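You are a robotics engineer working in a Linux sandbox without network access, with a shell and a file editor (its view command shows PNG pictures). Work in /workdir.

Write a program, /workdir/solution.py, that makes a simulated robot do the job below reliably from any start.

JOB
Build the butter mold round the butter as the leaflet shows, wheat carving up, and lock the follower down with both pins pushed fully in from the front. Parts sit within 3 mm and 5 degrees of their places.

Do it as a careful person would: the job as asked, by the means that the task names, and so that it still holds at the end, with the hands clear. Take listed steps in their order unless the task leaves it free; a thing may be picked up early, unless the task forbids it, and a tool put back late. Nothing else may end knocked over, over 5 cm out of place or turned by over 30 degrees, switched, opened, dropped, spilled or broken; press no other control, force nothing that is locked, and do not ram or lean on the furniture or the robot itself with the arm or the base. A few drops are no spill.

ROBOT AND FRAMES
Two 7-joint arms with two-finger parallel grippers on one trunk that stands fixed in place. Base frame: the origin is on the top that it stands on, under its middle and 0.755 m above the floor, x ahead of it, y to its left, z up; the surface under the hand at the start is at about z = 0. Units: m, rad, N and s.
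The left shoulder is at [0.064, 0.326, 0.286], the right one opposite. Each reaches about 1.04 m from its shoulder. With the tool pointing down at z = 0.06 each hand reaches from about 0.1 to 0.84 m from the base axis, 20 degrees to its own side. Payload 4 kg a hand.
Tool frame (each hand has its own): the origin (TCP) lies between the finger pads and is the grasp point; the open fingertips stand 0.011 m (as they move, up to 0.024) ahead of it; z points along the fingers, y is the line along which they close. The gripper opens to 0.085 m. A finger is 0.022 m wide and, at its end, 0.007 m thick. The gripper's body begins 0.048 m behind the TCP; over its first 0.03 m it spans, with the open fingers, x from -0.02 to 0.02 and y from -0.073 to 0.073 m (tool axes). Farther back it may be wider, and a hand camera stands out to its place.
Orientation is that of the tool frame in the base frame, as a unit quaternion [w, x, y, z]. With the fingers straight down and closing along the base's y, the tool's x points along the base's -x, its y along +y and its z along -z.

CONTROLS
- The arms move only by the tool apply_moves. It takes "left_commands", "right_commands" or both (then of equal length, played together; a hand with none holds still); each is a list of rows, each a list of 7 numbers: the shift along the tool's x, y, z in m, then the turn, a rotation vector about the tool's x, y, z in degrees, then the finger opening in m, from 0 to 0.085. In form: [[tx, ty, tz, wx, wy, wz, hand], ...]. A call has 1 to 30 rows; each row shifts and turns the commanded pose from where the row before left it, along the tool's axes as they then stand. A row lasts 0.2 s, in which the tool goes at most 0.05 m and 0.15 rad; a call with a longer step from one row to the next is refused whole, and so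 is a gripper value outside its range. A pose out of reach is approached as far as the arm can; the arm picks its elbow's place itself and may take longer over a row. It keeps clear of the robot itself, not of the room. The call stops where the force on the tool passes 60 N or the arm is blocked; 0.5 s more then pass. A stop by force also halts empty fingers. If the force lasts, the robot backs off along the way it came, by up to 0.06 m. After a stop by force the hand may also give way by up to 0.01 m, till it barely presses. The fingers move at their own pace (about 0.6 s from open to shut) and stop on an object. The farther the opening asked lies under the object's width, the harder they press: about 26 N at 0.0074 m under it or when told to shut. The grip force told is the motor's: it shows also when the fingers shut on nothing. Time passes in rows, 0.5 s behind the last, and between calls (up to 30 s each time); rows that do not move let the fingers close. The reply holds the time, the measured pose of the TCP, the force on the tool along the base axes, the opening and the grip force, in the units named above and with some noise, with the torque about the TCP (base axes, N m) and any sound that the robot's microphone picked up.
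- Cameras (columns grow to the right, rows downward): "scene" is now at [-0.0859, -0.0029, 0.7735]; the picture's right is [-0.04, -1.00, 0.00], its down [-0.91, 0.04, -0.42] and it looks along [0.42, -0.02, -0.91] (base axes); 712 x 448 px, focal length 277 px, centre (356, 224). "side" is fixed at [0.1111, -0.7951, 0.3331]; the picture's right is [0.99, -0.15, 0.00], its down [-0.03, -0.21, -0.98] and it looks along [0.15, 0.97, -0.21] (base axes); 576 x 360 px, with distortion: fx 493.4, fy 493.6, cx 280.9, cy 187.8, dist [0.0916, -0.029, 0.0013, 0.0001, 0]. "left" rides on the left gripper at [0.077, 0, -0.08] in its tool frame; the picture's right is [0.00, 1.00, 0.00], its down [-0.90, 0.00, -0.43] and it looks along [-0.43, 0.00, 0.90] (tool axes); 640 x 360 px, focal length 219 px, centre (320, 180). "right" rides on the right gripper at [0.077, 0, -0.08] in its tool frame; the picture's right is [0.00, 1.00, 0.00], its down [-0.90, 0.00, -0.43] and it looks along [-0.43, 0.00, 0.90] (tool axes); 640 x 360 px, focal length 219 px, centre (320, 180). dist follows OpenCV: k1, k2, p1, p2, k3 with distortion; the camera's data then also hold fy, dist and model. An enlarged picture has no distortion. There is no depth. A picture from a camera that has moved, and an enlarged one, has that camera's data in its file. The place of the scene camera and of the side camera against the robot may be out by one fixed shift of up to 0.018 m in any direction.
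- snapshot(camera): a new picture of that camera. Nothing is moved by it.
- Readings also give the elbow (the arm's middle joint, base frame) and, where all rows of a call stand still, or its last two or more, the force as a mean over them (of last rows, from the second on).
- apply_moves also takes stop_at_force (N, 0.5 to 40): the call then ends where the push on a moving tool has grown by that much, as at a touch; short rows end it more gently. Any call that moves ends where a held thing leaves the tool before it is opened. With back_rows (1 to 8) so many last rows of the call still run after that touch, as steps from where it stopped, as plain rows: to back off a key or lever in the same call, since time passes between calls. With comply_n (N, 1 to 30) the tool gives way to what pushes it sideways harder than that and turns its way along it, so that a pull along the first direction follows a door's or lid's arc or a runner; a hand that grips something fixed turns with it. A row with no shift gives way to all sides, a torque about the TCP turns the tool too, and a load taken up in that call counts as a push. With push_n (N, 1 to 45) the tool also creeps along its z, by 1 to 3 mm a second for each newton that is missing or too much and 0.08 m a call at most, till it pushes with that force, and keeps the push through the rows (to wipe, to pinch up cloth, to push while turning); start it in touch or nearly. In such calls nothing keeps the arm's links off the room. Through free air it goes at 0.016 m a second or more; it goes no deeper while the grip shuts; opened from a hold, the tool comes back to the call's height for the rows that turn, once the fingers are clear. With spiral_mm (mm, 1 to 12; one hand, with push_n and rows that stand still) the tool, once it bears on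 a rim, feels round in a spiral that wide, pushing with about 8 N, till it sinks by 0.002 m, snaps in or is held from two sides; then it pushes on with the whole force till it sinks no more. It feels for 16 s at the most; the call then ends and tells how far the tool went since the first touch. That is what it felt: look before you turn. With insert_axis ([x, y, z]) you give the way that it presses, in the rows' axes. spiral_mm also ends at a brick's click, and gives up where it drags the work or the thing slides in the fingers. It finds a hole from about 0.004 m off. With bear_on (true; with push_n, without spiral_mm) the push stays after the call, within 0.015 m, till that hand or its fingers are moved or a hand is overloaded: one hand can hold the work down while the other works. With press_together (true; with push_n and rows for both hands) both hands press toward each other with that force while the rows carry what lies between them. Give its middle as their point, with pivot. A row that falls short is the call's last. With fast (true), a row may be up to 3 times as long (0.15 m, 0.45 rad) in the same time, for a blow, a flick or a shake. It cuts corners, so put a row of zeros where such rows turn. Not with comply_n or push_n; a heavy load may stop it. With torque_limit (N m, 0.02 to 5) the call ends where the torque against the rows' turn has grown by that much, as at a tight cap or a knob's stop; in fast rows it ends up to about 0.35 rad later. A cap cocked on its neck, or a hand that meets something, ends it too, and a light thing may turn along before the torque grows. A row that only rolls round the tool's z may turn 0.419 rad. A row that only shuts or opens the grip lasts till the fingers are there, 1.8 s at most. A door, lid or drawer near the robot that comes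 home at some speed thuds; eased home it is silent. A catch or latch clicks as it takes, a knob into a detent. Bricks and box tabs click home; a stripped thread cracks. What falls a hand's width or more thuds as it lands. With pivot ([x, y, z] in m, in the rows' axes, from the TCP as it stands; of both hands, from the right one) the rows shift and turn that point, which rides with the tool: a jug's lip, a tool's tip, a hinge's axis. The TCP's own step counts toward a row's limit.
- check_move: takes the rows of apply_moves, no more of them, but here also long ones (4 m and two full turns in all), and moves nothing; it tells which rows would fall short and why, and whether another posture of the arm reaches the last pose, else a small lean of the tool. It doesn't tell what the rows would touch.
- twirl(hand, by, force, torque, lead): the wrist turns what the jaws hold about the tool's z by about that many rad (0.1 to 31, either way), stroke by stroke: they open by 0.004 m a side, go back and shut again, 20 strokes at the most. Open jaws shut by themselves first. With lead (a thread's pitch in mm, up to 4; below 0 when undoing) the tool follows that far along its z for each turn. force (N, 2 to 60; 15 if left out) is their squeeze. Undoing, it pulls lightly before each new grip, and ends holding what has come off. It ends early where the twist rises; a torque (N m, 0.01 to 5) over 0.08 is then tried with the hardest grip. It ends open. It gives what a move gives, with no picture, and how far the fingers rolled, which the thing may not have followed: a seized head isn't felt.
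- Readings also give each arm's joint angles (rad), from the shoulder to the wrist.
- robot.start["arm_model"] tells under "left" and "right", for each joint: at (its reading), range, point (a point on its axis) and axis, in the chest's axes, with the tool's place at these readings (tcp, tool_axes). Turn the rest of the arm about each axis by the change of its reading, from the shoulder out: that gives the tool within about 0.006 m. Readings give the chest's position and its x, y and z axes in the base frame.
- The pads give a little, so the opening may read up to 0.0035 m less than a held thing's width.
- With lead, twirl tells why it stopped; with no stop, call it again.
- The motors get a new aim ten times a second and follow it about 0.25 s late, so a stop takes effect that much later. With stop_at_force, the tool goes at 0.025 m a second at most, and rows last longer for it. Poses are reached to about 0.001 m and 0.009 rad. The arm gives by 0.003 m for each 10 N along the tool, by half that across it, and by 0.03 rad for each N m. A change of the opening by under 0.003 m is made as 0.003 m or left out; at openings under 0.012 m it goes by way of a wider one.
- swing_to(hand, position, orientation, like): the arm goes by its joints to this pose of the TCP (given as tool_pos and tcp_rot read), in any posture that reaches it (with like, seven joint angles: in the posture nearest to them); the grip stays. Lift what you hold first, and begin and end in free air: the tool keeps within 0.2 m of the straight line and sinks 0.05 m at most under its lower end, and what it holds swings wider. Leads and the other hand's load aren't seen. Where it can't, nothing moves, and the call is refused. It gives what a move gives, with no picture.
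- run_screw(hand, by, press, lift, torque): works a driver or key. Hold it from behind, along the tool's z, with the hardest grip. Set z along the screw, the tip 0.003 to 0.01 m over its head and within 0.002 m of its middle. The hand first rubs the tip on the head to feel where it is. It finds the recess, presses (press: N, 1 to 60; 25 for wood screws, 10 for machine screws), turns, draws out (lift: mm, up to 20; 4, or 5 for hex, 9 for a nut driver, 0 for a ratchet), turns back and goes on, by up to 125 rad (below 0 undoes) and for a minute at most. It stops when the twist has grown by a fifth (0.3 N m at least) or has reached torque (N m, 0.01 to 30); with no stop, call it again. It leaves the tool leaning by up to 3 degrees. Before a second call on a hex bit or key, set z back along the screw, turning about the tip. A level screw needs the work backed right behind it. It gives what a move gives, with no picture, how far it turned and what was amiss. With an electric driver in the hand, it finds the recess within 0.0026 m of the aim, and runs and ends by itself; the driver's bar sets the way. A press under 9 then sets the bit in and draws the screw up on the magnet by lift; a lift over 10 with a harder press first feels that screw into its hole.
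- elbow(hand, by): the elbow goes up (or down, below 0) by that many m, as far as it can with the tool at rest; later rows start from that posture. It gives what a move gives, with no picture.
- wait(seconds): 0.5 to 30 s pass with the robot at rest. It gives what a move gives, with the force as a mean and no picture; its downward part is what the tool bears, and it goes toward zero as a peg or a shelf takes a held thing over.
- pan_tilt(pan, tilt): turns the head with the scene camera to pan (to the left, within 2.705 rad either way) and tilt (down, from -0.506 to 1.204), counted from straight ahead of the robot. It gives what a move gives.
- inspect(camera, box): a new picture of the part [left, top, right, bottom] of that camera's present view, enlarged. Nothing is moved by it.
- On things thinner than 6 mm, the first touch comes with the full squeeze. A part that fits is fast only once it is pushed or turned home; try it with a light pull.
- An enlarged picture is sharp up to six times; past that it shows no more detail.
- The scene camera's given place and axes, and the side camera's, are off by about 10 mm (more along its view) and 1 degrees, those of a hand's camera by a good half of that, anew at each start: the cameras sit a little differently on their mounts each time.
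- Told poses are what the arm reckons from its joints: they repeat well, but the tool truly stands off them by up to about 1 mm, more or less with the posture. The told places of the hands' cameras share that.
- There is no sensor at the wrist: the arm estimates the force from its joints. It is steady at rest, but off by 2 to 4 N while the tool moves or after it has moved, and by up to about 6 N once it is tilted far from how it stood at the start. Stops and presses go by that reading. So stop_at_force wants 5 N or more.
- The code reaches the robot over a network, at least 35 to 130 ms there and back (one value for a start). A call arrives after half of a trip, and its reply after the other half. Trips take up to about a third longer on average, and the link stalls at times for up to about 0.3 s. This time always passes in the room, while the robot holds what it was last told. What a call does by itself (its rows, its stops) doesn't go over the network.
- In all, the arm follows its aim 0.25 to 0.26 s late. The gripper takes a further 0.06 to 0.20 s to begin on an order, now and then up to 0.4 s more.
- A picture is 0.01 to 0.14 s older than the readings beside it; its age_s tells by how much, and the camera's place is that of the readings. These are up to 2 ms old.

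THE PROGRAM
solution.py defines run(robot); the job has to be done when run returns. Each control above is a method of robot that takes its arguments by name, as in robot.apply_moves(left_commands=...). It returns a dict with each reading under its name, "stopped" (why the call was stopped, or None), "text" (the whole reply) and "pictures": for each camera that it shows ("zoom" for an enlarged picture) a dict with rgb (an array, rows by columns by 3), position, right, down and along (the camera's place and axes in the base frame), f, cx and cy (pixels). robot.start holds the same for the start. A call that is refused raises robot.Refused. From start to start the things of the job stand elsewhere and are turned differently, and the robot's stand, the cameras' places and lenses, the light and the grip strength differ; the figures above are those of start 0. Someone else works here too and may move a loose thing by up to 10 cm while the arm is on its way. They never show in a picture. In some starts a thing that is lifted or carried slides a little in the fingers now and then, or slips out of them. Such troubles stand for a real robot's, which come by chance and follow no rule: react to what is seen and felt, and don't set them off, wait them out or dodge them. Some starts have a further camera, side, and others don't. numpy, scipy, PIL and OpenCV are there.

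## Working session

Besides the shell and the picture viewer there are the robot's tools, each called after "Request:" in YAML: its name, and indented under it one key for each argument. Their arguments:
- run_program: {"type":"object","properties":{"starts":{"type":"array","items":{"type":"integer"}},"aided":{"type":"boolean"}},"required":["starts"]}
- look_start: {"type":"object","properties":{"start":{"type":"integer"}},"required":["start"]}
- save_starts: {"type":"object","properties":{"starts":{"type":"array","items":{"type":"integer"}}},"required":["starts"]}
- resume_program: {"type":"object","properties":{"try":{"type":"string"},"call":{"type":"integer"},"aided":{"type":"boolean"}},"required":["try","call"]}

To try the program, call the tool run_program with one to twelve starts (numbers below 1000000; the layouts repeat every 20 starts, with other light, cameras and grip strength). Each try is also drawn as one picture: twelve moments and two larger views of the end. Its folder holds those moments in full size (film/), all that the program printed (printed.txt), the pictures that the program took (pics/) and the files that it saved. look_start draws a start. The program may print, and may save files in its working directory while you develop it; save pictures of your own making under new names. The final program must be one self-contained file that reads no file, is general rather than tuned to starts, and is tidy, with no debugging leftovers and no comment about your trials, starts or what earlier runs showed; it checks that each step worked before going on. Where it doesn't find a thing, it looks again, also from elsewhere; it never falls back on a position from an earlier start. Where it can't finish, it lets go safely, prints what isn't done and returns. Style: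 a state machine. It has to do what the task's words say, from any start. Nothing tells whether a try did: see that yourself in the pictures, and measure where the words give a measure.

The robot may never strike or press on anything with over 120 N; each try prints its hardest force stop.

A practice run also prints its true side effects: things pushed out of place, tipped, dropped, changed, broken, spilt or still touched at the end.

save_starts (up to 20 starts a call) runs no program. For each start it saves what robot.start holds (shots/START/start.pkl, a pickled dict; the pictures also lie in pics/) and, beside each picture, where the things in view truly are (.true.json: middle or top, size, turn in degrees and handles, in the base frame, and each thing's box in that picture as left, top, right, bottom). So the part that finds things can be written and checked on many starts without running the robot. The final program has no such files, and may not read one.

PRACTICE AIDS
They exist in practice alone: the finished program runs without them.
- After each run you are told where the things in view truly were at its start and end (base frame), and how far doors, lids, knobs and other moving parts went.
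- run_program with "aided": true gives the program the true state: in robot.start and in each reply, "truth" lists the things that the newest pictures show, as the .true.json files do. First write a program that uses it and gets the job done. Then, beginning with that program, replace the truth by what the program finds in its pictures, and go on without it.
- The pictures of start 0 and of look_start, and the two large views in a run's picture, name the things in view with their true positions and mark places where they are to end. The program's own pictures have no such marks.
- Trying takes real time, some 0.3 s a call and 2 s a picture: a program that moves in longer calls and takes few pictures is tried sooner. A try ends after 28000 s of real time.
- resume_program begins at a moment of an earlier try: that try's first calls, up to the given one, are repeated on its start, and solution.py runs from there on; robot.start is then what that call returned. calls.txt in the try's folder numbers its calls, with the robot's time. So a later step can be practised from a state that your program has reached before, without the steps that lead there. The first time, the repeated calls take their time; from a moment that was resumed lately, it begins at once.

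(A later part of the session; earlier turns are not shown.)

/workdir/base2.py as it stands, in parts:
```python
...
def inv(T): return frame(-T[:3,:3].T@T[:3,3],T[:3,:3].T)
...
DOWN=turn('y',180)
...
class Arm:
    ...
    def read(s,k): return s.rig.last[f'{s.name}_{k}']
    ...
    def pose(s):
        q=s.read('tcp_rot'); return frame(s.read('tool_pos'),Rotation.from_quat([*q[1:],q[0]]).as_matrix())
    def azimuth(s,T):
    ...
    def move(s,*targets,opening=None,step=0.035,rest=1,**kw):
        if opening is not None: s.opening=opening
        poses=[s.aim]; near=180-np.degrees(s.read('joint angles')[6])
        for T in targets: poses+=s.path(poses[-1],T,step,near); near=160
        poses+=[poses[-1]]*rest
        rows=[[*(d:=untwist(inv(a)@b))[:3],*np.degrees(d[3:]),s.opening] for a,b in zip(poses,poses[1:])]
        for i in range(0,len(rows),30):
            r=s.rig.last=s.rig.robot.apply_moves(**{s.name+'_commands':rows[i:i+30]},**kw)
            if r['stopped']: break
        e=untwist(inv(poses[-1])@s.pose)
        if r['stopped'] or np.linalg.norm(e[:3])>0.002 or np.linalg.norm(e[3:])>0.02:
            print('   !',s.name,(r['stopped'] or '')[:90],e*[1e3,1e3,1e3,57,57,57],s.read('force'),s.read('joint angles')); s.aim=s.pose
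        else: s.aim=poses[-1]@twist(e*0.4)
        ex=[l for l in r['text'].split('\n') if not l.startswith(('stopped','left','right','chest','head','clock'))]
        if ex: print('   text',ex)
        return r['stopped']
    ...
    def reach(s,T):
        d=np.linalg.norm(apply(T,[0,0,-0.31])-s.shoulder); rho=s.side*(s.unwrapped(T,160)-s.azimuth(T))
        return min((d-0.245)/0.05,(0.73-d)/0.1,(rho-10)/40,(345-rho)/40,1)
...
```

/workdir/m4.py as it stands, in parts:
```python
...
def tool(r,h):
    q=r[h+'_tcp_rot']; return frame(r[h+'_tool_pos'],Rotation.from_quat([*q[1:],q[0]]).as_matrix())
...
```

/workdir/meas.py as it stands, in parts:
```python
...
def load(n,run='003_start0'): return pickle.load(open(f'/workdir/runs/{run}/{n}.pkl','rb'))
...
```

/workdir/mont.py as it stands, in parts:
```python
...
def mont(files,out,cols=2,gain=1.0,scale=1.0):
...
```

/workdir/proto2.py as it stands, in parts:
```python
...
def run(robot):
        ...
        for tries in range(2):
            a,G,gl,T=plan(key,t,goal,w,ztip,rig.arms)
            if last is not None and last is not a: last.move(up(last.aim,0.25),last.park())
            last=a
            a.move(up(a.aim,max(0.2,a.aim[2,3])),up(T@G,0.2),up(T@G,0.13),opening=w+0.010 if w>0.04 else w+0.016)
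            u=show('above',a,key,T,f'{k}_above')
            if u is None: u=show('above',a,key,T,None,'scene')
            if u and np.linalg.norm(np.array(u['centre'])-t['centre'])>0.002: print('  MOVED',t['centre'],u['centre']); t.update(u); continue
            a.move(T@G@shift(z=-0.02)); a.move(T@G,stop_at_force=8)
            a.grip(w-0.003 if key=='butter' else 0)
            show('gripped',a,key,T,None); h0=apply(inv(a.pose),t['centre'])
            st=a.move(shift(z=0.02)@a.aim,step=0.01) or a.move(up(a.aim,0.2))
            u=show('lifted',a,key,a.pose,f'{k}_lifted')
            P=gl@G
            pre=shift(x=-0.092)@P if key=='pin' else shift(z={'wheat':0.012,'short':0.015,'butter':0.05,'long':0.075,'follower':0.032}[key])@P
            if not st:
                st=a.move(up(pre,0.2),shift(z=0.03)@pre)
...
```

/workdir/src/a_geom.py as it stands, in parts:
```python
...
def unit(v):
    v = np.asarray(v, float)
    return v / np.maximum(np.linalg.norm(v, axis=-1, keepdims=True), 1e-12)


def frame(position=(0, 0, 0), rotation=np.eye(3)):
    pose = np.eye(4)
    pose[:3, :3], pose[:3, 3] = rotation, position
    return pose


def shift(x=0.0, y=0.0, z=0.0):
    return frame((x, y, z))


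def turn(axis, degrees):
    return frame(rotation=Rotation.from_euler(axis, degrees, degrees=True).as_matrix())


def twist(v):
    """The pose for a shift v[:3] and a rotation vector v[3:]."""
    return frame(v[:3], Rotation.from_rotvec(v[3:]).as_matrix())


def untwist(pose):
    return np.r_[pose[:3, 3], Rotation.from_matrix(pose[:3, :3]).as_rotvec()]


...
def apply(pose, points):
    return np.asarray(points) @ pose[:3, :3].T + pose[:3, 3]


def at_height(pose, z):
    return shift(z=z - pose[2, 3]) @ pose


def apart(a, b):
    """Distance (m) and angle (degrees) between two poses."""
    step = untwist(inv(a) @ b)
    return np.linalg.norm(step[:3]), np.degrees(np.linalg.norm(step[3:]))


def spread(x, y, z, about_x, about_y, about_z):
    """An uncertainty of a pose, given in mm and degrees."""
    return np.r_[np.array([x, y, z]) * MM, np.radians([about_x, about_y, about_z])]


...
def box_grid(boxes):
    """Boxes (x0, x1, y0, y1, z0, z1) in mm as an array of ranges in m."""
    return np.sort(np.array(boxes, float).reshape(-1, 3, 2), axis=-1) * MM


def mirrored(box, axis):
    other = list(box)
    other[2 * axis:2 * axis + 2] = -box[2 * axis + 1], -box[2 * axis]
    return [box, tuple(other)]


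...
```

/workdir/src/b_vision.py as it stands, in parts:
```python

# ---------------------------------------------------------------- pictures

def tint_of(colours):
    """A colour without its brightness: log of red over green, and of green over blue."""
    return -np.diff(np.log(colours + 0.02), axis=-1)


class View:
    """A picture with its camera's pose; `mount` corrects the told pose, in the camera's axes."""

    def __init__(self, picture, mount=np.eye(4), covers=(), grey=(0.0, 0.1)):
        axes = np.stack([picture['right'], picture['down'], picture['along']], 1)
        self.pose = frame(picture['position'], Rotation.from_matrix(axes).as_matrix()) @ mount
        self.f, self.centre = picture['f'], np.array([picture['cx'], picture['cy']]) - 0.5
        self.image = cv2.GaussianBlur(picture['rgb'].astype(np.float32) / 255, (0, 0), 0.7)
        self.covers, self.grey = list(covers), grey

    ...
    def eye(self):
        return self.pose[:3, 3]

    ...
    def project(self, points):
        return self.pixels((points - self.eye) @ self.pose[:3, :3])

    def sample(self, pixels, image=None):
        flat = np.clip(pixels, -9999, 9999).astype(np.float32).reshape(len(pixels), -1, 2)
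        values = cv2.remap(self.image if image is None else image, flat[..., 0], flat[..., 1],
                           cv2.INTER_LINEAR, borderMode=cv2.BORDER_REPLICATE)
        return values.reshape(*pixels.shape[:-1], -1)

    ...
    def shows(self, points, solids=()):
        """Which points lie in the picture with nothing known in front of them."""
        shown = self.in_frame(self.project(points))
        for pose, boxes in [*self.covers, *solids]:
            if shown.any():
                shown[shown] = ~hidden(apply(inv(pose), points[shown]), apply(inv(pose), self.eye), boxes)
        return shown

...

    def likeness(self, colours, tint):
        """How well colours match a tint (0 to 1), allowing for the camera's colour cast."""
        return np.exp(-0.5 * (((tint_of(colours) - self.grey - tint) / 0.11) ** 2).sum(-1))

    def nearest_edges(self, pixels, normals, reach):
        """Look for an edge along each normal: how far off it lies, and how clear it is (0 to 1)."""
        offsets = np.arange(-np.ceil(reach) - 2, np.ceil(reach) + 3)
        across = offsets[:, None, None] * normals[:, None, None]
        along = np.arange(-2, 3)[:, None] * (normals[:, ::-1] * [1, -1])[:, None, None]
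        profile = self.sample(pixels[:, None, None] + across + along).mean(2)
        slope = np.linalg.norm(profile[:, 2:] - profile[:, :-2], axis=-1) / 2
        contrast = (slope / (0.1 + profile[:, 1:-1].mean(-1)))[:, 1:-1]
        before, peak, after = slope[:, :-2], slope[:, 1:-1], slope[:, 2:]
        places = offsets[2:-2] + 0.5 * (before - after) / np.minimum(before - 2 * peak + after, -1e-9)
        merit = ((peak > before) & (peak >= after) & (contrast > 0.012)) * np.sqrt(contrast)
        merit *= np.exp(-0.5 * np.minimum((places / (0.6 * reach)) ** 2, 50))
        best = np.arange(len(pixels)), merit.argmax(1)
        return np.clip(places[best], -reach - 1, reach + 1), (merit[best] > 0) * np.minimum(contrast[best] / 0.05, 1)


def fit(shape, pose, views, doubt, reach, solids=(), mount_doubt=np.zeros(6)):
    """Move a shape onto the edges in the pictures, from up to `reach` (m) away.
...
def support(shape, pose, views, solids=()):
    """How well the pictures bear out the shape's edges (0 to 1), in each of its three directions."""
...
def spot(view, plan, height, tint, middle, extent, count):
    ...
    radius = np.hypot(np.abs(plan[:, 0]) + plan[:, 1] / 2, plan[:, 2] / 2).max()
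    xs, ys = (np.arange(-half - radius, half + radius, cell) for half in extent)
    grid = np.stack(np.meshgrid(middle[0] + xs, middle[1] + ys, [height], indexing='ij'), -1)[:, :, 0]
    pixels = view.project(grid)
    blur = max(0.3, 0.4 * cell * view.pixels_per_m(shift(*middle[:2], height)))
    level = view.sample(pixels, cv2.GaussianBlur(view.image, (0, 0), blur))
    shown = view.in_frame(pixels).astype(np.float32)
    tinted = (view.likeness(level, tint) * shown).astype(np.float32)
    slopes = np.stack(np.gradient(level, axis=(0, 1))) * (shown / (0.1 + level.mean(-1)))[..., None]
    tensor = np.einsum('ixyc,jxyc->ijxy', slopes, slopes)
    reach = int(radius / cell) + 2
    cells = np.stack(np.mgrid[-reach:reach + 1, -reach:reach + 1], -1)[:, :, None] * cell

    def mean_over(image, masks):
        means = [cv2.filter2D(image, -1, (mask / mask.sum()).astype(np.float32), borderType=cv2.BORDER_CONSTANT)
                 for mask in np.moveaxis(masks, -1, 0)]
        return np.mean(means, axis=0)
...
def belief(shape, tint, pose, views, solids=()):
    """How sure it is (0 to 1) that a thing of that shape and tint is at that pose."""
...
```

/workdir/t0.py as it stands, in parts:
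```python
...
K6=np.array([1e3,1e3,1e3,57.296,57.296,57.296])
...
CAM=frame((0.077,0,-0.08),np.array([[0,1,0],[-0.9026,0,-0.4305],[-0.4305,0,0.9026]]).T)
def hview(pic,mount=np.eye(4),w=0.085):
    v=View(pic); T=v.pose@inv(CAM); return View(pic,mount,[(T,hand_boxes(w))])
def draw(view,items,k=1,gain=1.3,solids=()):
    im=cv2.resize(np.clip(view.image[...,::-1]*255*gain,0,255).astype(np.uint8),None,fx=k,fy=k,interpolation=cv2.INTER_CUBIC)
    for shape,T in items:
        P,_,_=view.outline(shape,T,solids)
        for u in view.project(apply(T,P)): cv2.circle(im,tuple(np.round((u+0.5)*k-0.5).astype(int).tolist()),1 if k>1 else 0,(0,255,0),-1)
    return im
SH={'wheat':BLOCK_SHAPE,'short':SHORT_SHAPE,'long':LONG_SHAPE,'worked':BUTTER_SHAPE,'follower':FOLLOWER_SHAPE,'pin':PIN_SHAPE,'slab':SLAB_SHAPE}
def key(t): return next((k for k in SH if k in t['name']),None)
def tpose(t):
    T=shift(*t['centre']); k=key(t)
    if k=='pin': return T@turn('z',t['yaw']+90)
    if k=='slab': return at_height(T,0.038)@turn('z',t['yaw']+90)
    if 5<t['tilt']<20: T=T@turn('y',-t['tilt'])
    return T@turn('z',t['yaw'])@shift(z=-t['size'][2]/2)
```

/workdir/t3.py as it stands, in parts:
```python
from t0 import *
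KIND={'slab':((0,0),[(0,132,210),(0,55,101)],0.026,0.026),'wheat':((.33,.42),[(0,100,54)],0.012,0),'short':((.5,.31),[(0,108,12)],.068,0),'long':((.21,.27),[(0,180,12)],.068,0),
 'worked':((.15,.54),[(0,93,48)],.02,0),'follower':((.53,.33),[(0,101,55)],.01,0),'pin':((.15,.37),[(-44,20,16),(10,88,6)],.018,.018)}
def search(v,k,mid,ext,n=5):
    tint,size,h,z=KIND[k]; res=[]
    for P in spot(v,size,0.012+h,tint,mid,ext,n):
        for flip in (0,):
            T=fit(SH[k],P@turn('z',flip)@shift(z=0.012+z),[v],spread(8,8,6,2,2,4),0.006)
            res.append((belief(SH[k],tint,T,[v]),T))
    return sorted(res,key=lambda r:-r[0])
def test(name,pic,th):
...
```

```bash
cd /workdir; cat > t4.py <<'EOF'
from t3 import *
ims=[]
for s in (10,12):
    out,th=pickle.load(open(f'runs/012_start{s}/data.pkl','rb')); v=View(out['scene2'][0])
    S=tpose([t for t in th if key(t)=='slab'][0]); T=search(v,'slab',(0.3,0),(0.17,0.3))[0][1]
    v.grey=np.median(tint_of(v.sample(v.project(apply(T,SLAB_SHAPE.core)))),0)
    res=search(v,'pin',(0.28,0),(0.22,0.45),6); print([(round(r[0],2),untwist(r[1])*K6) for r in res])
    im=draw(v,[(PIN_SHAPE,r[1]) for r in res[:3]],3); c=(v.project(res[0][1][:3,3])*3).astype(int); ims.append(im[max(0,c[1]-200):c[1]+200,max(0,c[0]-300):c[0]+300])
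for s in (0,4):
    pic,r=pickle.load(open(f'runs/009_start{s}/7_above.pkl','rb')); v=hview(pic,w=0.032); t=[t for t in r['truth']['things'] if key(t)=='pin'] if isinstance(r['truth'],dict) else [t for t in r['truth'] if key(t)=='pin']
    res=search(v,'pin',t[0]['centre'],(0.03,0.03),3);print([(round(r[0],2),untwist(r[1])*K6) for r in res],t[0]['centre'])
    im=draw(v,[(PIN_SHAPE,r[1]) for r in res[:1]],3);  c=(v.project(res[0][1][:3,3])*3).astype(int); ims.append(im[max(0,c[1]-330):c[1]+280,max(0,c[0]-300):c[0]+300])
mont(ims,'v/c.png',2)
EOF
python3 t4.py
```

```text
[(np.float64(0.55), array([ 169.56, -316.13,   29.65,    0.  ,   -0.38,    0.2 ])), (np.float64(0.5), array([ 323.04, -309.  ,   30.13,   -0.07,    0.06,   90.72])), (np.float64(0.48), array([ 323.47, -315.92,   29.17,   -0.06,    0.06,   90.74])), (np.float64(0.45), array([ 262.22, -316.6 ,   30.18,    0.12,   -0.13,   86.14])), (np.float64(0.4), array([ 262.93, -304.16,   30.18,   -0.  ,    0.  ,   86.87])), (np.float64(0.37), array([ 264.14, -273.79,   30.68,    0.07,    0.07,  -89.99]))]
[(np.float64(0.53), array([ 316.72, -194.37,   29.61,   -0.07,    0.07,   90.7 ])), (np.float64(0.53), array([ 316.28, -158.85,   29.85,    0.05,    0.05,  -89.74])), (np.float64(0.5), array([ 230.45, -125.31,   29.83,   -0.  ,    0.17,    1.02])), (np.float64(0.5), array([ 316.46, -187.3 ,   30.1 ,   -0.13,    0.12,   90.69])), (np.float64(0.44), array([ 317.04, -138.57,   30.22,    0.25,    0.24,  -91.93])), (np.float64(0.38), array([ 327.9 , -159.05,   30.06,    0.18,    0.21,  -81.02]))]
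[(np.float64(0.46), array([ 237.65, -217.55,   28.02,   -0.01,    0.1 ,   -0.03])), (np.float64(0.3), array([ 236.65, -142.89,   26.02,    0.  ,   -0.28,    0.34])), (np.float64(0.21), array([ 250.39, -214.53,   29.83,   -0.01,   -0.16,   -4.82]))] [0.236, -0.14, 0.03]
[(np.float64(0.29), array([ 231.17, -211.2 ,   24.59,   -0.01,    0.27,   -0.12])), (np.float64(0.18), array([ 232.49, -137.89,   27.86,   -0.01,    0.19,   -1.2 ])), (np.float64(0.15), array([ 252.22, -208.36,   28.29,   -0.01,   -0.14,   -3.96]))] [0.236, -0.14, 0.03]
```

View /workdir/v/c.png

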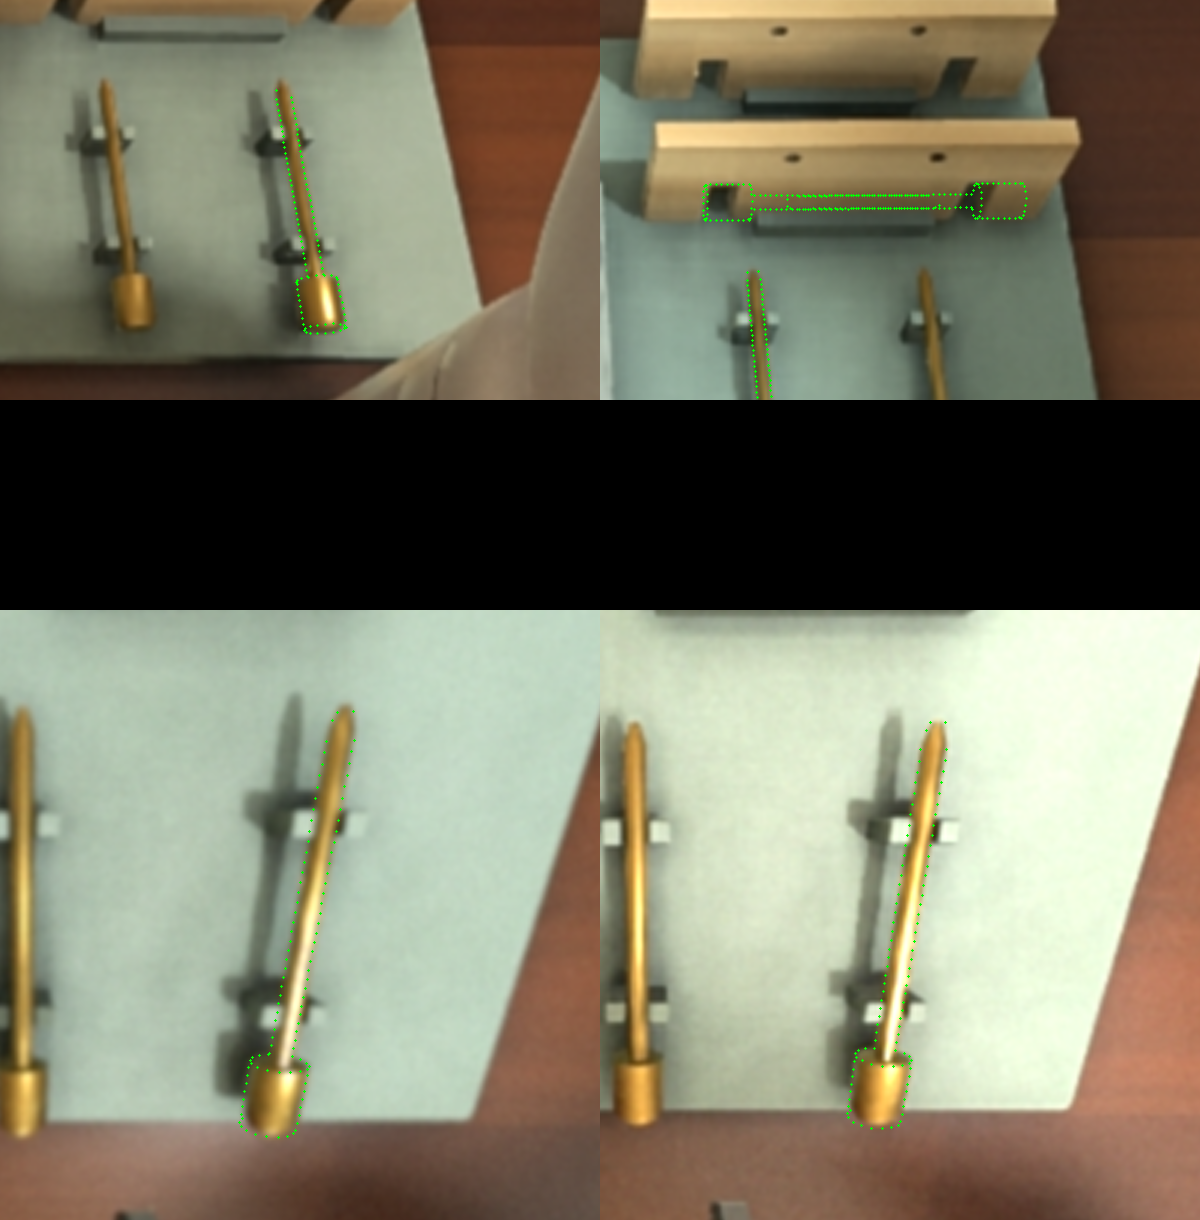

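```bash
cd /workdir; python3 - <<'EOF'
s=open('src/b_vision.py').read()
s=s.replace("slope = np.linalg.norm(profile[:, 2:] - profile[:, :-2], axis=-1) / 2","slope = np.linalg.norm((profile[:, 2:] - profile[:, :-2]) @ OPPONENT, axis=-1) / 2")
s=s.replace("slopes = np.stack(np.gradient(level, axis=(0, 1)))","slopes = np.stack(np.gradient(level @ OPPONENT, axis=(0, 1)))")
s=s.replace("def tint_of(","# Brightness and two colour differences; the latter weigh more, as shadows and gloss barely change them.\nOPPONENT = np.array([[0.4, 0.4, 0.4], [2, -2, 0], [0, 2, -2]], np.float32).T\n\n\ndef tint_of(",1)
open('src/b_vision.py','w').write(s)
EOF
cat > t5.py <<'EOF'
from t3 import *
def things(r): return r['truth']['things'] if isinstance(r['truth'],dict) else r['truth']
rows={}
for s in (0,2,4,13,21,27):
  for k,kk in ((0,'wheat'),(1,'short'),(2,'short'),(3,'worked'),(4,'long'),(5,'long'),(6,'follower'),(7,'pin'),(8,'pin')):
    try: pic,r=pickle.load(open(f'runs/009_start{s}/{k}_above.pkl','rb'))
    except: continue
    v=hview(pic,w=0.064 if k in(0,3) else 0.032); tcp=(v.pose@inv(CAM))[:3,3]
    t=[t for t in things(r) if key(t)==kk]
    if not t: continue
    t=min(t,key=lambda t:np.linalg.norm(np.array(t['centre'])-tcp)); T=tpose(t)
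    T=fit(SH[kk],T,[v],spread(10,10,15,2,2,3),0.008); v.grey=(-0.01,0.11)
    P=apply(T,SH[kk].core); c=tint_of(v.sample(v.project(P[v.shows(P)])))-v.grey
    rows.setdefault(kk,[]).append([*np.median(c,0),*(np.percentile(c,84,0)-np.percentile(c,16,0))/2,support(SH[kk],T,[v]),belief(SH[kk],KIND[kk][0],T,[v])])
for k,r in rows.items(): print(k); print(np.percentile(r,(0,50,100),0))
EOF
python3 t5.py
```

```text
wheat
[[0.19 0.15 0.03 0.04 0.56 0.05]
 [0.27 0.29 0.04 0.05 0.86 0.52]
 [0.33 0.4  0.05 0.08 0.99 0.9 ]]
short
[[-0.04 -0.01  0.02  0.01  0.31  0.  ]
 [ 0.46  0.22  0.04  0.06  0.95  0.85]
 [ 0.55  0.32  0.26  0.09  0.98  0.97]]
worked
[[0.05 0.26 0.01 0.03 0.61 0.07]
 [0.09 0.34 0.01 0.05 0.84 0.21]
 [0.17 0.47 0.02 0.06 0.99 0.97]]
long
[[-0.05  0.03  0.04  0.03  0.31  0.02]
 [ 0.18  0.21  0.05  0.07  0.86  0.86]
 [ 0.23  0.28  0.13  0.1   1.    1.  ]]
follower
[[0.43 0.14 0.05 0.05 0.45 0.15]
 [0.48 0.23 0.07 0.1  0.83 0.6 ]
 [0.5  0.26 0.08 0.11 0.87 0.73]]
pin
[[-0.04  0.08  0.03  0.07  0.52  0.07]
 [ 0.18  0.42  0.06  0.11  0.67  0.22]
 [ 0.27  0.62  0.11  0.23  0.77  0.4 ]]
```

```bash
cd /workdir; python3 - <<'EOF'
s=open('src/b_vision.py').read()
a=s.index('    def likeness('); b=s.index('    def nearest_edges(')
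s=s[:a]+'''    def likeness(self, colours, tint):
        """How well colours match a tint (0 to 1), allowing for the camera's cast and for paler or deeper shades."""
        seen = tint_of(colours) - self.grey
        depth = np.clip(seen @ tint / (np.dot(tint, tint) + 1e-9), 0.6, 1.5)
        return np.exp(-0.5 * (((seen - depth[..., None] * tint) / 0.08) ** 2).sum(-1))

'''+s[b:]
open('src/b_vision.py','w').write(s)
t=open('t3.py').read().replace("(.15,.37)","(.2,.5)").replace("(.33,.42)","(.32,.38)").replace("(.5,.31)","(.5,.28)").replace("(.53,.33)","(.5,.28)").replace("(.15,.54)","(.13,.46)").replace("(.21,.27)","(.2,.25)"); open('t3.py','w').write(t)
EOF
python3 t5.py; python3 - <<'EOF'
from t3 import *
for s in (10,12):
    out,th=pickle.load(open(f'runs/012_start{s}/data.pkl','rb')); S=tpose([t for t in th if key(t)=='slab'][0])
    for arm in ('left','right'):
        r=[]
        for n in [f'cal_{arm}_{i}' for i in range(6)]+[f'obs_{arm}']:
            v=hview(out[n][0]); P=apply(S,SLAB_SHAPE.core); c=v.sample(v.project(P[v.shows(P)])); r.append([*np.median(tint_of(c),0),np.median(c)])
        print(np.array(r).T)
    test(f'z{s}',out['scene2'][0],th)
ims=[]
for s,k in ((4,3),(4,0),(13,3),(21,0),(21,7),(13,6)):
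    pic,r=pickle.load(open(f'runs/009_start{s}/{k}_above.pkl','rb')); ims.append(pic['rgb'][...,::-1])
mont(ims,'v/c.png',2)
EOF
```

```text
wheat
[[0.19 0.15 0.03 0.04 0.56 0.4 ]
 [0.27 0.29 0.04 0.05 0.86 0.86]
 [0.33 0.4  0.05 0.08 0.99 0.99]]
short
[[-0.04 -0.01  0.02  0.01  0.31  0.  ]
 [ 0.46  0.22  0.04  0.06  0.95  0.95]
 [ 0.55  0.32  0.26  0.09  0.98  0.98]]
worked
[[0.05 0.26 0.01 0.03 0.61 0.61]
 [0.09 0.34 0.01 0.05 0.84 0.84]
 [0.17 0.47 0.02 0.06 0.99 0.99]]
long
[[-0.05  0.03  0.04  0.03  0.31  0.13]
 [ 0.18  0.21  0.05  0.07  0.86  0.86]
 [ 0.23  0.28  0.13  0.1   1.    1.  ]]
follower
[[0.43 0.14 0.05 0.05 0.45 0.29]
 [0.48 0.23 0.07 0.1  0.83 0.83]
 [0.5  0.26 0.08 0.11 0.87 0.87]]
pin
[[-0.04  0.08  0.03  0.07  0.52  0.17]
 [ 0.18  0.42  0.06  0.11  0.67  0.55]
 [ 0.27  0.62  0.11  0.23  0.77  0.77]]
[[ 0.    0.01  0.    0.01  0.01 -0.    0.  ]
 [ 0.12  0.15  0.13  0.13  0.14  0.11  0.1 ]
 [ 0.31  0.28  0.33  0.32  0.31  0.38  0.35]]
[[0.01 0.01 0.01 0.01 0.01 0.02 0.02]
 [0.13 0.12 0.1  0.12 0.1  0.13 0.15]
 [0.3  0.37 0.47 0.39 0.45 0.34 0.29]]
z10 slab 0.94 err 19 next 0.68| whea 0.80/0.52 shor 0.84,0.88/0.57 long 0.86,0.89/0.43 work 0.98/0.76 foll 0.83/0.64 pin 0.57,0.76/0.68 25
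[[-0.05 -0.05 -0.05 -0.05 -0.05 -0.05 -0.05]
 [ 0.09  0.09  0.08  0.08  0.09  0.07  0.07]
 [ 0.41  0.36  0.43  0.37  0.38  0.41  0.49]]
[[-0.04 -0.04 -0.03 -0.01 -0.03 -0.03 -0.04]
 [ 0.08  0.08  0.08  0.13  0.05  0.07  0.09]
 [ 0.35  0.33  0.33  0.26  0.44  0.43  0.36]]
z12 slab 0.80 err 24 next 0.54| whea 0.89/0.73 shor 0.90,0.84/0.47 long 0.87,0.86/0.64 work 0.99/0.70 foll 0.85/0.49 pin 0.76,0.64/0.70 26
```

View /workdir/v/c.png

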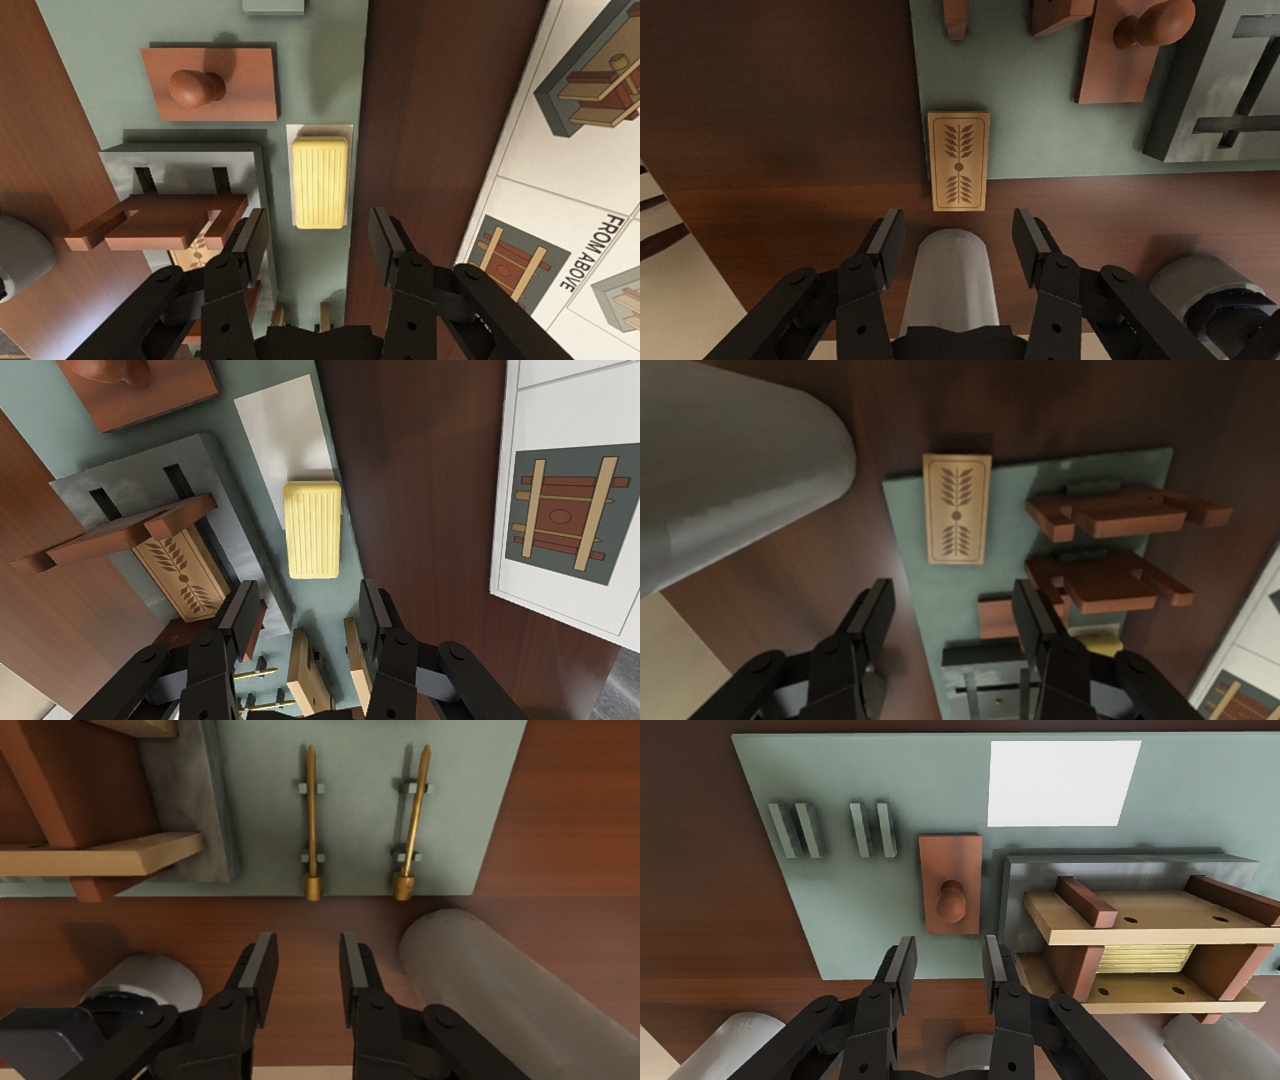

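```bash
cd /workdir; python3 - <<'EOF'
s=open('src/b_vision.py').read()
s=s.replace('''        seen = tint_of(colours) - self.grey
        depth = np.clip(seen @ tint / (np.dot(tint, tint) + 1e-9), 0.6, 1.5)''','''        if tint is None:
            return np.ones(colours.shape[:-1])
        seen = tint_of(colours) - self.grey
        depth = np.clip(seen @ tint / np.dot(tint, tint), 0.6, 1.5)''')
s=s.replace("def __init__(self, picture, mount=np.eye(4), covers=(), grey=(0.0, 0.1)):","def __init__(self, picture, mount=np.eye(4), covers=(), grey=(0.0, 0.0)):")
open('src/b_vision.py','w').write(s)
EOF
cat > src/c_kit.py <<'EOF'


# ---------------------------------------------------------------- the kit and the leaflet's steps

BOARD_TOP, SLAB_TOP = 12 * MM, 38 * MM


@dataclass(eq=False)
class Rest:
    """A way to lie on level ground: the poses over the ground, and the outline at its height."""
    poses: list
    plan: list
    top: float


@dataclass(eq=False)
class Kind:
    """A kind of part. Its origin is the middle of its underside (of a pin: of its axis), x along its length."""
    name: str
    shape: Shape
    tint: tuple
    rests: list
    width: float = 0.0          # where it is gripped
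    squeeze: float = 0.0        # the opening asked for to hold it
    tips: float = 0.0           # the height of the fingertips on it
    offsets: tuple = (0,)       # where along its length it may be gripped, mm
    hover: float = 0.0          # how far over its place it is lined up
    press: float = 0.0          # how far past its place it is lowered, to feel the seat


def upright(length, width, top):
    return Rest([np.eye(4)], [(0, length, width)], top * MM)


SLAB = Kind('slab', SLAB_SHAPE, None, [Rest([shift(z=26 * MM)], [(0, 132, 210), (0, 55, 101)], 26 * MM)])
BLOCK = Kind('wheat block', BLOCK_SHAPE, (0.32, 0.38), [upright(100, 54, 12)], width=0.054, tips=0.002,
             offsets=(0, 12, -12, 24, -24, 33, -33), hover=0.016, press=0.003)
SHORT = Kind('end wall', SHORT_SHAPE, (0.50, 0.28), [upright(108, 12, 68)], width=0.012, tips=0.036,
             hover=0.018, press=0.003)
LONG = Kind('side wall', LONG_SHAPE, (0.20, 0.25), [upright(180, 12, 68)], width=0.012, tips=0.042,
            offsets=(0, 20, -20), hover=0.076, press=0.003)
BUTTER = Kind('butter', BUTTER_SHAPE, (0.13, 0.46), [upright(93, 48, 20)], width=0.050, squeeze=0.047, tips=0.003,
              offsets=(0, 10, -10, 20, -20), hover=0.056, press=-0.0005)
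FOLLOWER = Kind('follower', FOLLOWER_SHAPE, (0.50, 0.28), [upright(101, 55, 10)], width=0.024, tips=0.024,
                hover=0.034, press=-0.0005)
PIN = Kind('pin', PIN_SHAPE, (0.20, 0.50), [Rest([shift(z=0.014)], [(-44, 20, 16), (10, 88, 6)], 0.014)],
           width=0.016, tips=-0.009, offsets=(-50,), hover=0.045)


@dataclass(eq=False)
class Step:
    """A part and its place, in the axes of the slab's top (x away from the robot)."""
    name: str
    kind: Kind
    place: np.ndarray


ACROSS = turn('z', 90)
STEPS = [
    Step('the wheat block', BLOCK, ACROSS),
    Step('the right end wall', SHORT, shift(0, -0.057, -0.008)),
    Step('the left end wall', SHORT, shift(0, 0.057, -0.008)),
    Step('the butter', BUTTER, shift(z=0.012) @ ACROSS),
    Step('the back wall', LONG, shift(0.034, 0, -0.008) @ ACROSS),
    Step('the front wall', LONG, shift(-0.034, 0, -0.008) @ ACROSS),
    Step('the follower', FOLLOWER, shift(z=0.034) @ ACROSS),
    Step('the left pin', PIN, shift(-0.006, 0.031, 0.049)),
    Step('the right pin', PIN, shift(-0.006, -0.031, 0.049)),
]
PIN_TRAVEL = 0.094      # from the tip just before the front wall to the head against it
EOF
cat > src/d_robot.py <<'EOF'


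# ---------------------------------------------------------------- the robot

OPEN = 0.085
WRIST = 0.31            # from the TCP back to the wrist
FRONT_LANE = 0.20       # sideways travel keeps this far ahead of the trunk


def fingertip(opening):
    """How far the fingertips stand ahead of the TCP."""
    return np.sqrt(0.0575 ** 2 - (opening / 2 - 0.0057) ** 2) - 0.0335


def finger_boxes(opening):
    tip, pad = fingertip(opening) / MM, opening / 2 / MM
    half = [(-11, 11, pad, pad + 8, tip - 12, tip), (-11, 11, pad, pad + 13, tip - 40, tip - 8),
            (-14, 14, pad, pad + 22, tip - 58, tip - 36), (-8, 8, pad, pad + 33, tip - 62, tip - 42),
            (-8, 8, pad, pad / 2 + 53, tip - 80, tip - 58), (-8, 8, 10, 69, -95, tip - 75),
            (-20, 20, 0, pad + 14, -85, tip - 45)]
    return box_grid([box for side in half for box in mirrored(side, 1)])


def hand_boxes(opening):
    body_and_camera = box_grid([(-40, 40, -43, 43, -310, -85), (40, 100, -46, 46, -115, -78)])
    return np.vstack([finger_boxes(opening), body_and_camera])


def heading(tool):
    """The tool's turn about the vertical, in degrees."""
    r = tool[:3, :3] @ DOWN[:3, :3].T
    return np.degrees(np.arctan2(r[1, 0] - r[0, 1], r[0, 0] + r[1, 1]))


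def route(start, end, height):
    """Waypoints from one pose to another: up to a height, across in front of the trunk, and down."""
    high = [at_height(pose, max(height, pose[2, 3])) for pose in (start, end)]
    ahead = [shift(x=max(0.0, FRONT_LANE - pose[0, 3])) @ pose for pose in high]
    return [high[0], *ahead, high[1], end]


class Camera:
    """A camera, with what has been learnt of its mount and its colour cast."""

    def __init__(self, rig, name):
        self.rig, self.name, self.mount, self.grey = rig, name, np.eye(4), (0.0, 0.1)
        self.whole = View(rig.robot.start['pictures'][name])

    def pose(self):
        return self.whole.pose

    def covers(self):
        return [(arm.pose, (finger_boxes if arm.name == self.name else hand_boxes)(arm.width)) for arm in self.rig.arms]

    def look(self, points=None):
        """A new picture; enlarged, where points are given, so that it just holds them."""
        size = np.array(self.whole.image.shape[1::-1])
        share = 1.0
        if points is not None:
            pixels = np.clip(self.whole.pixels(apply(inv(self.pose() @ self.mount), points)), 0, size)
            share = max(0.2, ((np.ptp(pixels, axis=0) + 12) / size).max())
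        if share > 0.8:
            picture = self.rig.robot.snapshot(camera=self.name)['pictures'][self.name]
        else:
            corner = np.clip((pixels.min(0) + pixels.max(0) - share * size) / 2, 0, (1 - share) * size)
            box = [int(round(v)) for v in (*corner, *(corner + share * size))]
            picture = self.rig.robot.inspect(camera=self.name, box=box)['pictures']['zoom']
        return View(picture, self.mount, self.covers(), self.grey)

    def learn_grey(self, slab, views):
        """Take the colour cast from the grey slab."""
        points = apply(slab, SLAB_SHAPE.core)
        colours = np.vstack([view.sample(view.project(points))[view.shows(points)] for view in views])
        self.grey = np.median(tint_of(colours), axis=0)
        for view in views:
            view.grey = self.grey


class HandCamera(Camera):
    def __init__(self, arm):
        super().__init__(arm.rig, arm.name)
        self.arm, self.on_tool = arm, inv(arm.pose) @ self.whole.pose

    def pose(self):
        return self.arm.pose @ self.on_tool

    def facing(self, eye, target):
        """The tool's pose that has this camera at the eye, under the hand, looking at the target."""
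        along = unit(np.subtract(target, eye))
        right = unit(np.cross([0, 0, 1], along))
        return frame(eye, np.stack([right, np.cross(along, right), along], 1)) @ inv(self.on_tool)


class Arm:
    """Moves one arm through poses in the base frame. `aim` follows the robot's commanded pose."""

    def __init__(self, rig, name):
        self.rig, self.name, self.side = rig, name, 1 if name == 'left' else -1
        self.shoulder = np.array([0.06, 0.33 * self.side, 0.286])
        self.aim, self.opening = self.pose, OPEN
        self.camera = HandCamera(self)
        self.parking = self.camera.facing((0.31, 0.57 * self.side, 0.36), (0.27, 0, 0))

    def read(self, key):
        return self.rig.readings[f'{self.name}_{key}']

    @property
    def pose(self):
        return frame(self.read('tool_pos'), Rotation.from_quat(np.roll(self.read('tcp_rot'), -1)).as_matrix())

    @property
    def width(self):
        return self.read('width')

    def azimuth(self, tool):
        x, y, _ = apply(tool, [0, 0, -WRIST]) - self.shoulder
        return np.degrees(np.arctan2(y, x))

    def winding(self, tool, near=165):
        """The tool's heading, counted so that the last joint can follow it."""
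        middle = self.azimuth(tool) + self.side * near
        return middle + (heading(tool) - middle + 180) % 360 - 180

    def ease(self, tool):
        """1 for a pose well within reach, 0 for one at its edge."""
        stretch = np.linalg.norm(apply(tool, [0, 0, -WRIST]) - self.shoulder)
        wound = self.side * (self.winding(tool) - self.azimuth(tool))
        return min((stretch - 0.245) / 0.05, (0.73 - stretch) / 0.1, (wound - 10) / 40, (345 - wound) / 40, 1)

    def path(self, targets, step, twist_step):
        poses = [self.aim]
        start = self.winding(self.aim, 180 - np.degrees(self.read('joint angles')[6]))
        for target in targets:
            origin, end = poses[-1], self.winding(target)
            upright_a, upright_b = (turn('z', -yaw) @ frame(rotation=pose[:3, :3])
                                    for yaw, pose in ((start, origin), (end, target)))
            lean, run = untwist(inv(upright_a) @ upright_b), target[:3, 3] - origin[:3, 3]
            angle = np.radians(abs(end - start)) + np.linalg.norm(lean)
            count = int(np.ceil(max(np.linalg.norm(run) / step, angle / twist_step) - 1e-6))
            poses += [shift(*origin[:3, 3] + t * run) @ turn('z', start + t * (end - start)) @ upright_a @ twist(t * lean)
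                      for t in np.linspace(0, 1, count + 1)[1:]]
            start = end
        return poses

    def rows(self, poses):
        steps = [untwist(inv(a) @ b) for a, b in zip(poses, poses[1:])]
        return [[*map(float, step[:3]), *map(float, np.degrees(step[3:])), self.opening] for step in steps]

    def reaches(self, *targets):
        poses = self.path(targets, 0.4, 0.8)
        try:
            reply = self.rig.robot.check_move(**{f'{self.name}_commands': self.rows([*poses, poses[-1]])})
        except self.rig.robot.Refused:
            return False
        return 'fall short' not in reply['text']

    def command(self, rows, **options):
        self.rig.readings = self.rig.robot.apply_moves(**{f'{self.name}_commands': rows}, **options)
        return self.rig.readings['stopped']

    def move(self, *targets, opening=None, step=0.035, guard=None):
        """Go through the targets; with a guard (N), only up to a touch. Tells whether it got there."""
        if opening is not None:
            self.opening = float(opening)
        poses = self.path(targets, step, 0.14)
        rows = self.rows([*poses, poses[-1]])
        for first in range(0, len(rows), 30):
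            if self.command(rows[first:first + 30], **({'stop_at_force': guard} if guard else {})):
                self.aim = self.pose
                return False
        distance, angle = apart(poses[-1], self.pose)
        arrived = distance < 2 * MM and angle < 1.2
        if guard:
            self.aim = poses[-1]
        else:
            self.aim = poses[-1] @ twist(0.4 * untwist(inv(poses[-1]) @ self.pose)) if arrived else self.pose
        return arrived

    def travel(self, *targets, **options):
        """Move through free air, and once more to the last target if the arm ends beside it."""
        return self.move(*targets, **options) or (
            not self.rig.readings['stopped'] and apart(self.aim, targets[-1])[0] < 0.02 and self.move(targets[-1]))

    def grip(self, opening):
        self.opening = float(opening)
        self.command(self.rows([self.aim, self.aim]))

    def park(self, height):
        """Stand aside with the open hand, in the posture from which the whole board is in reach."""
        if apart(self.pose, self.parking)[0] > 5 * MM:
            self.move(*route(self.aim, self.parking, height)[:-2])
        joints = self.read('joint angles')
        if joints[1] < 0 or joints[5] < 0 or apart(self.pose, self.parking)[0] > 5 * MM:
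            if self.pose[2, 3] < 0.24:
                self.move(at_height(self.aim, 0.26))
            self.rig.readings = self.rig.robot.swing_to(
                hand=self.name, position=self.parking[:3, 3].tolist(), like=[-1.0, 0.5, 0.0, 1.3, 0.0, 1.5, 0.0],
                orientation=np.roll(Rotation.from_matrix(self.parking[:3, :3]).as_quat(), 1).tolist())
            self.aim = self.pose
        if self.opening != OPEN:
            self.grip(OPEN)


class Rig:
    def __init__(self, robot):
        self.robot, self.readings = robot, robot.start
        self.arms = [Arm(self, 'left'), Arm(self, 'right')]
        self.scene = Camera(self, 'scene')

    def other(self, arm):
        return self.arms[arm is self.arms[0]]

    def turn_head(self, pan, tilt):
        self.readings = self.robot.pan_tilt(pan=pan, tilt=tilt)
        self.scene.whole = View(self.robot.snapshot(camera='scene')['pictures']['scene'])
EOF
```

```text
(no output)
```

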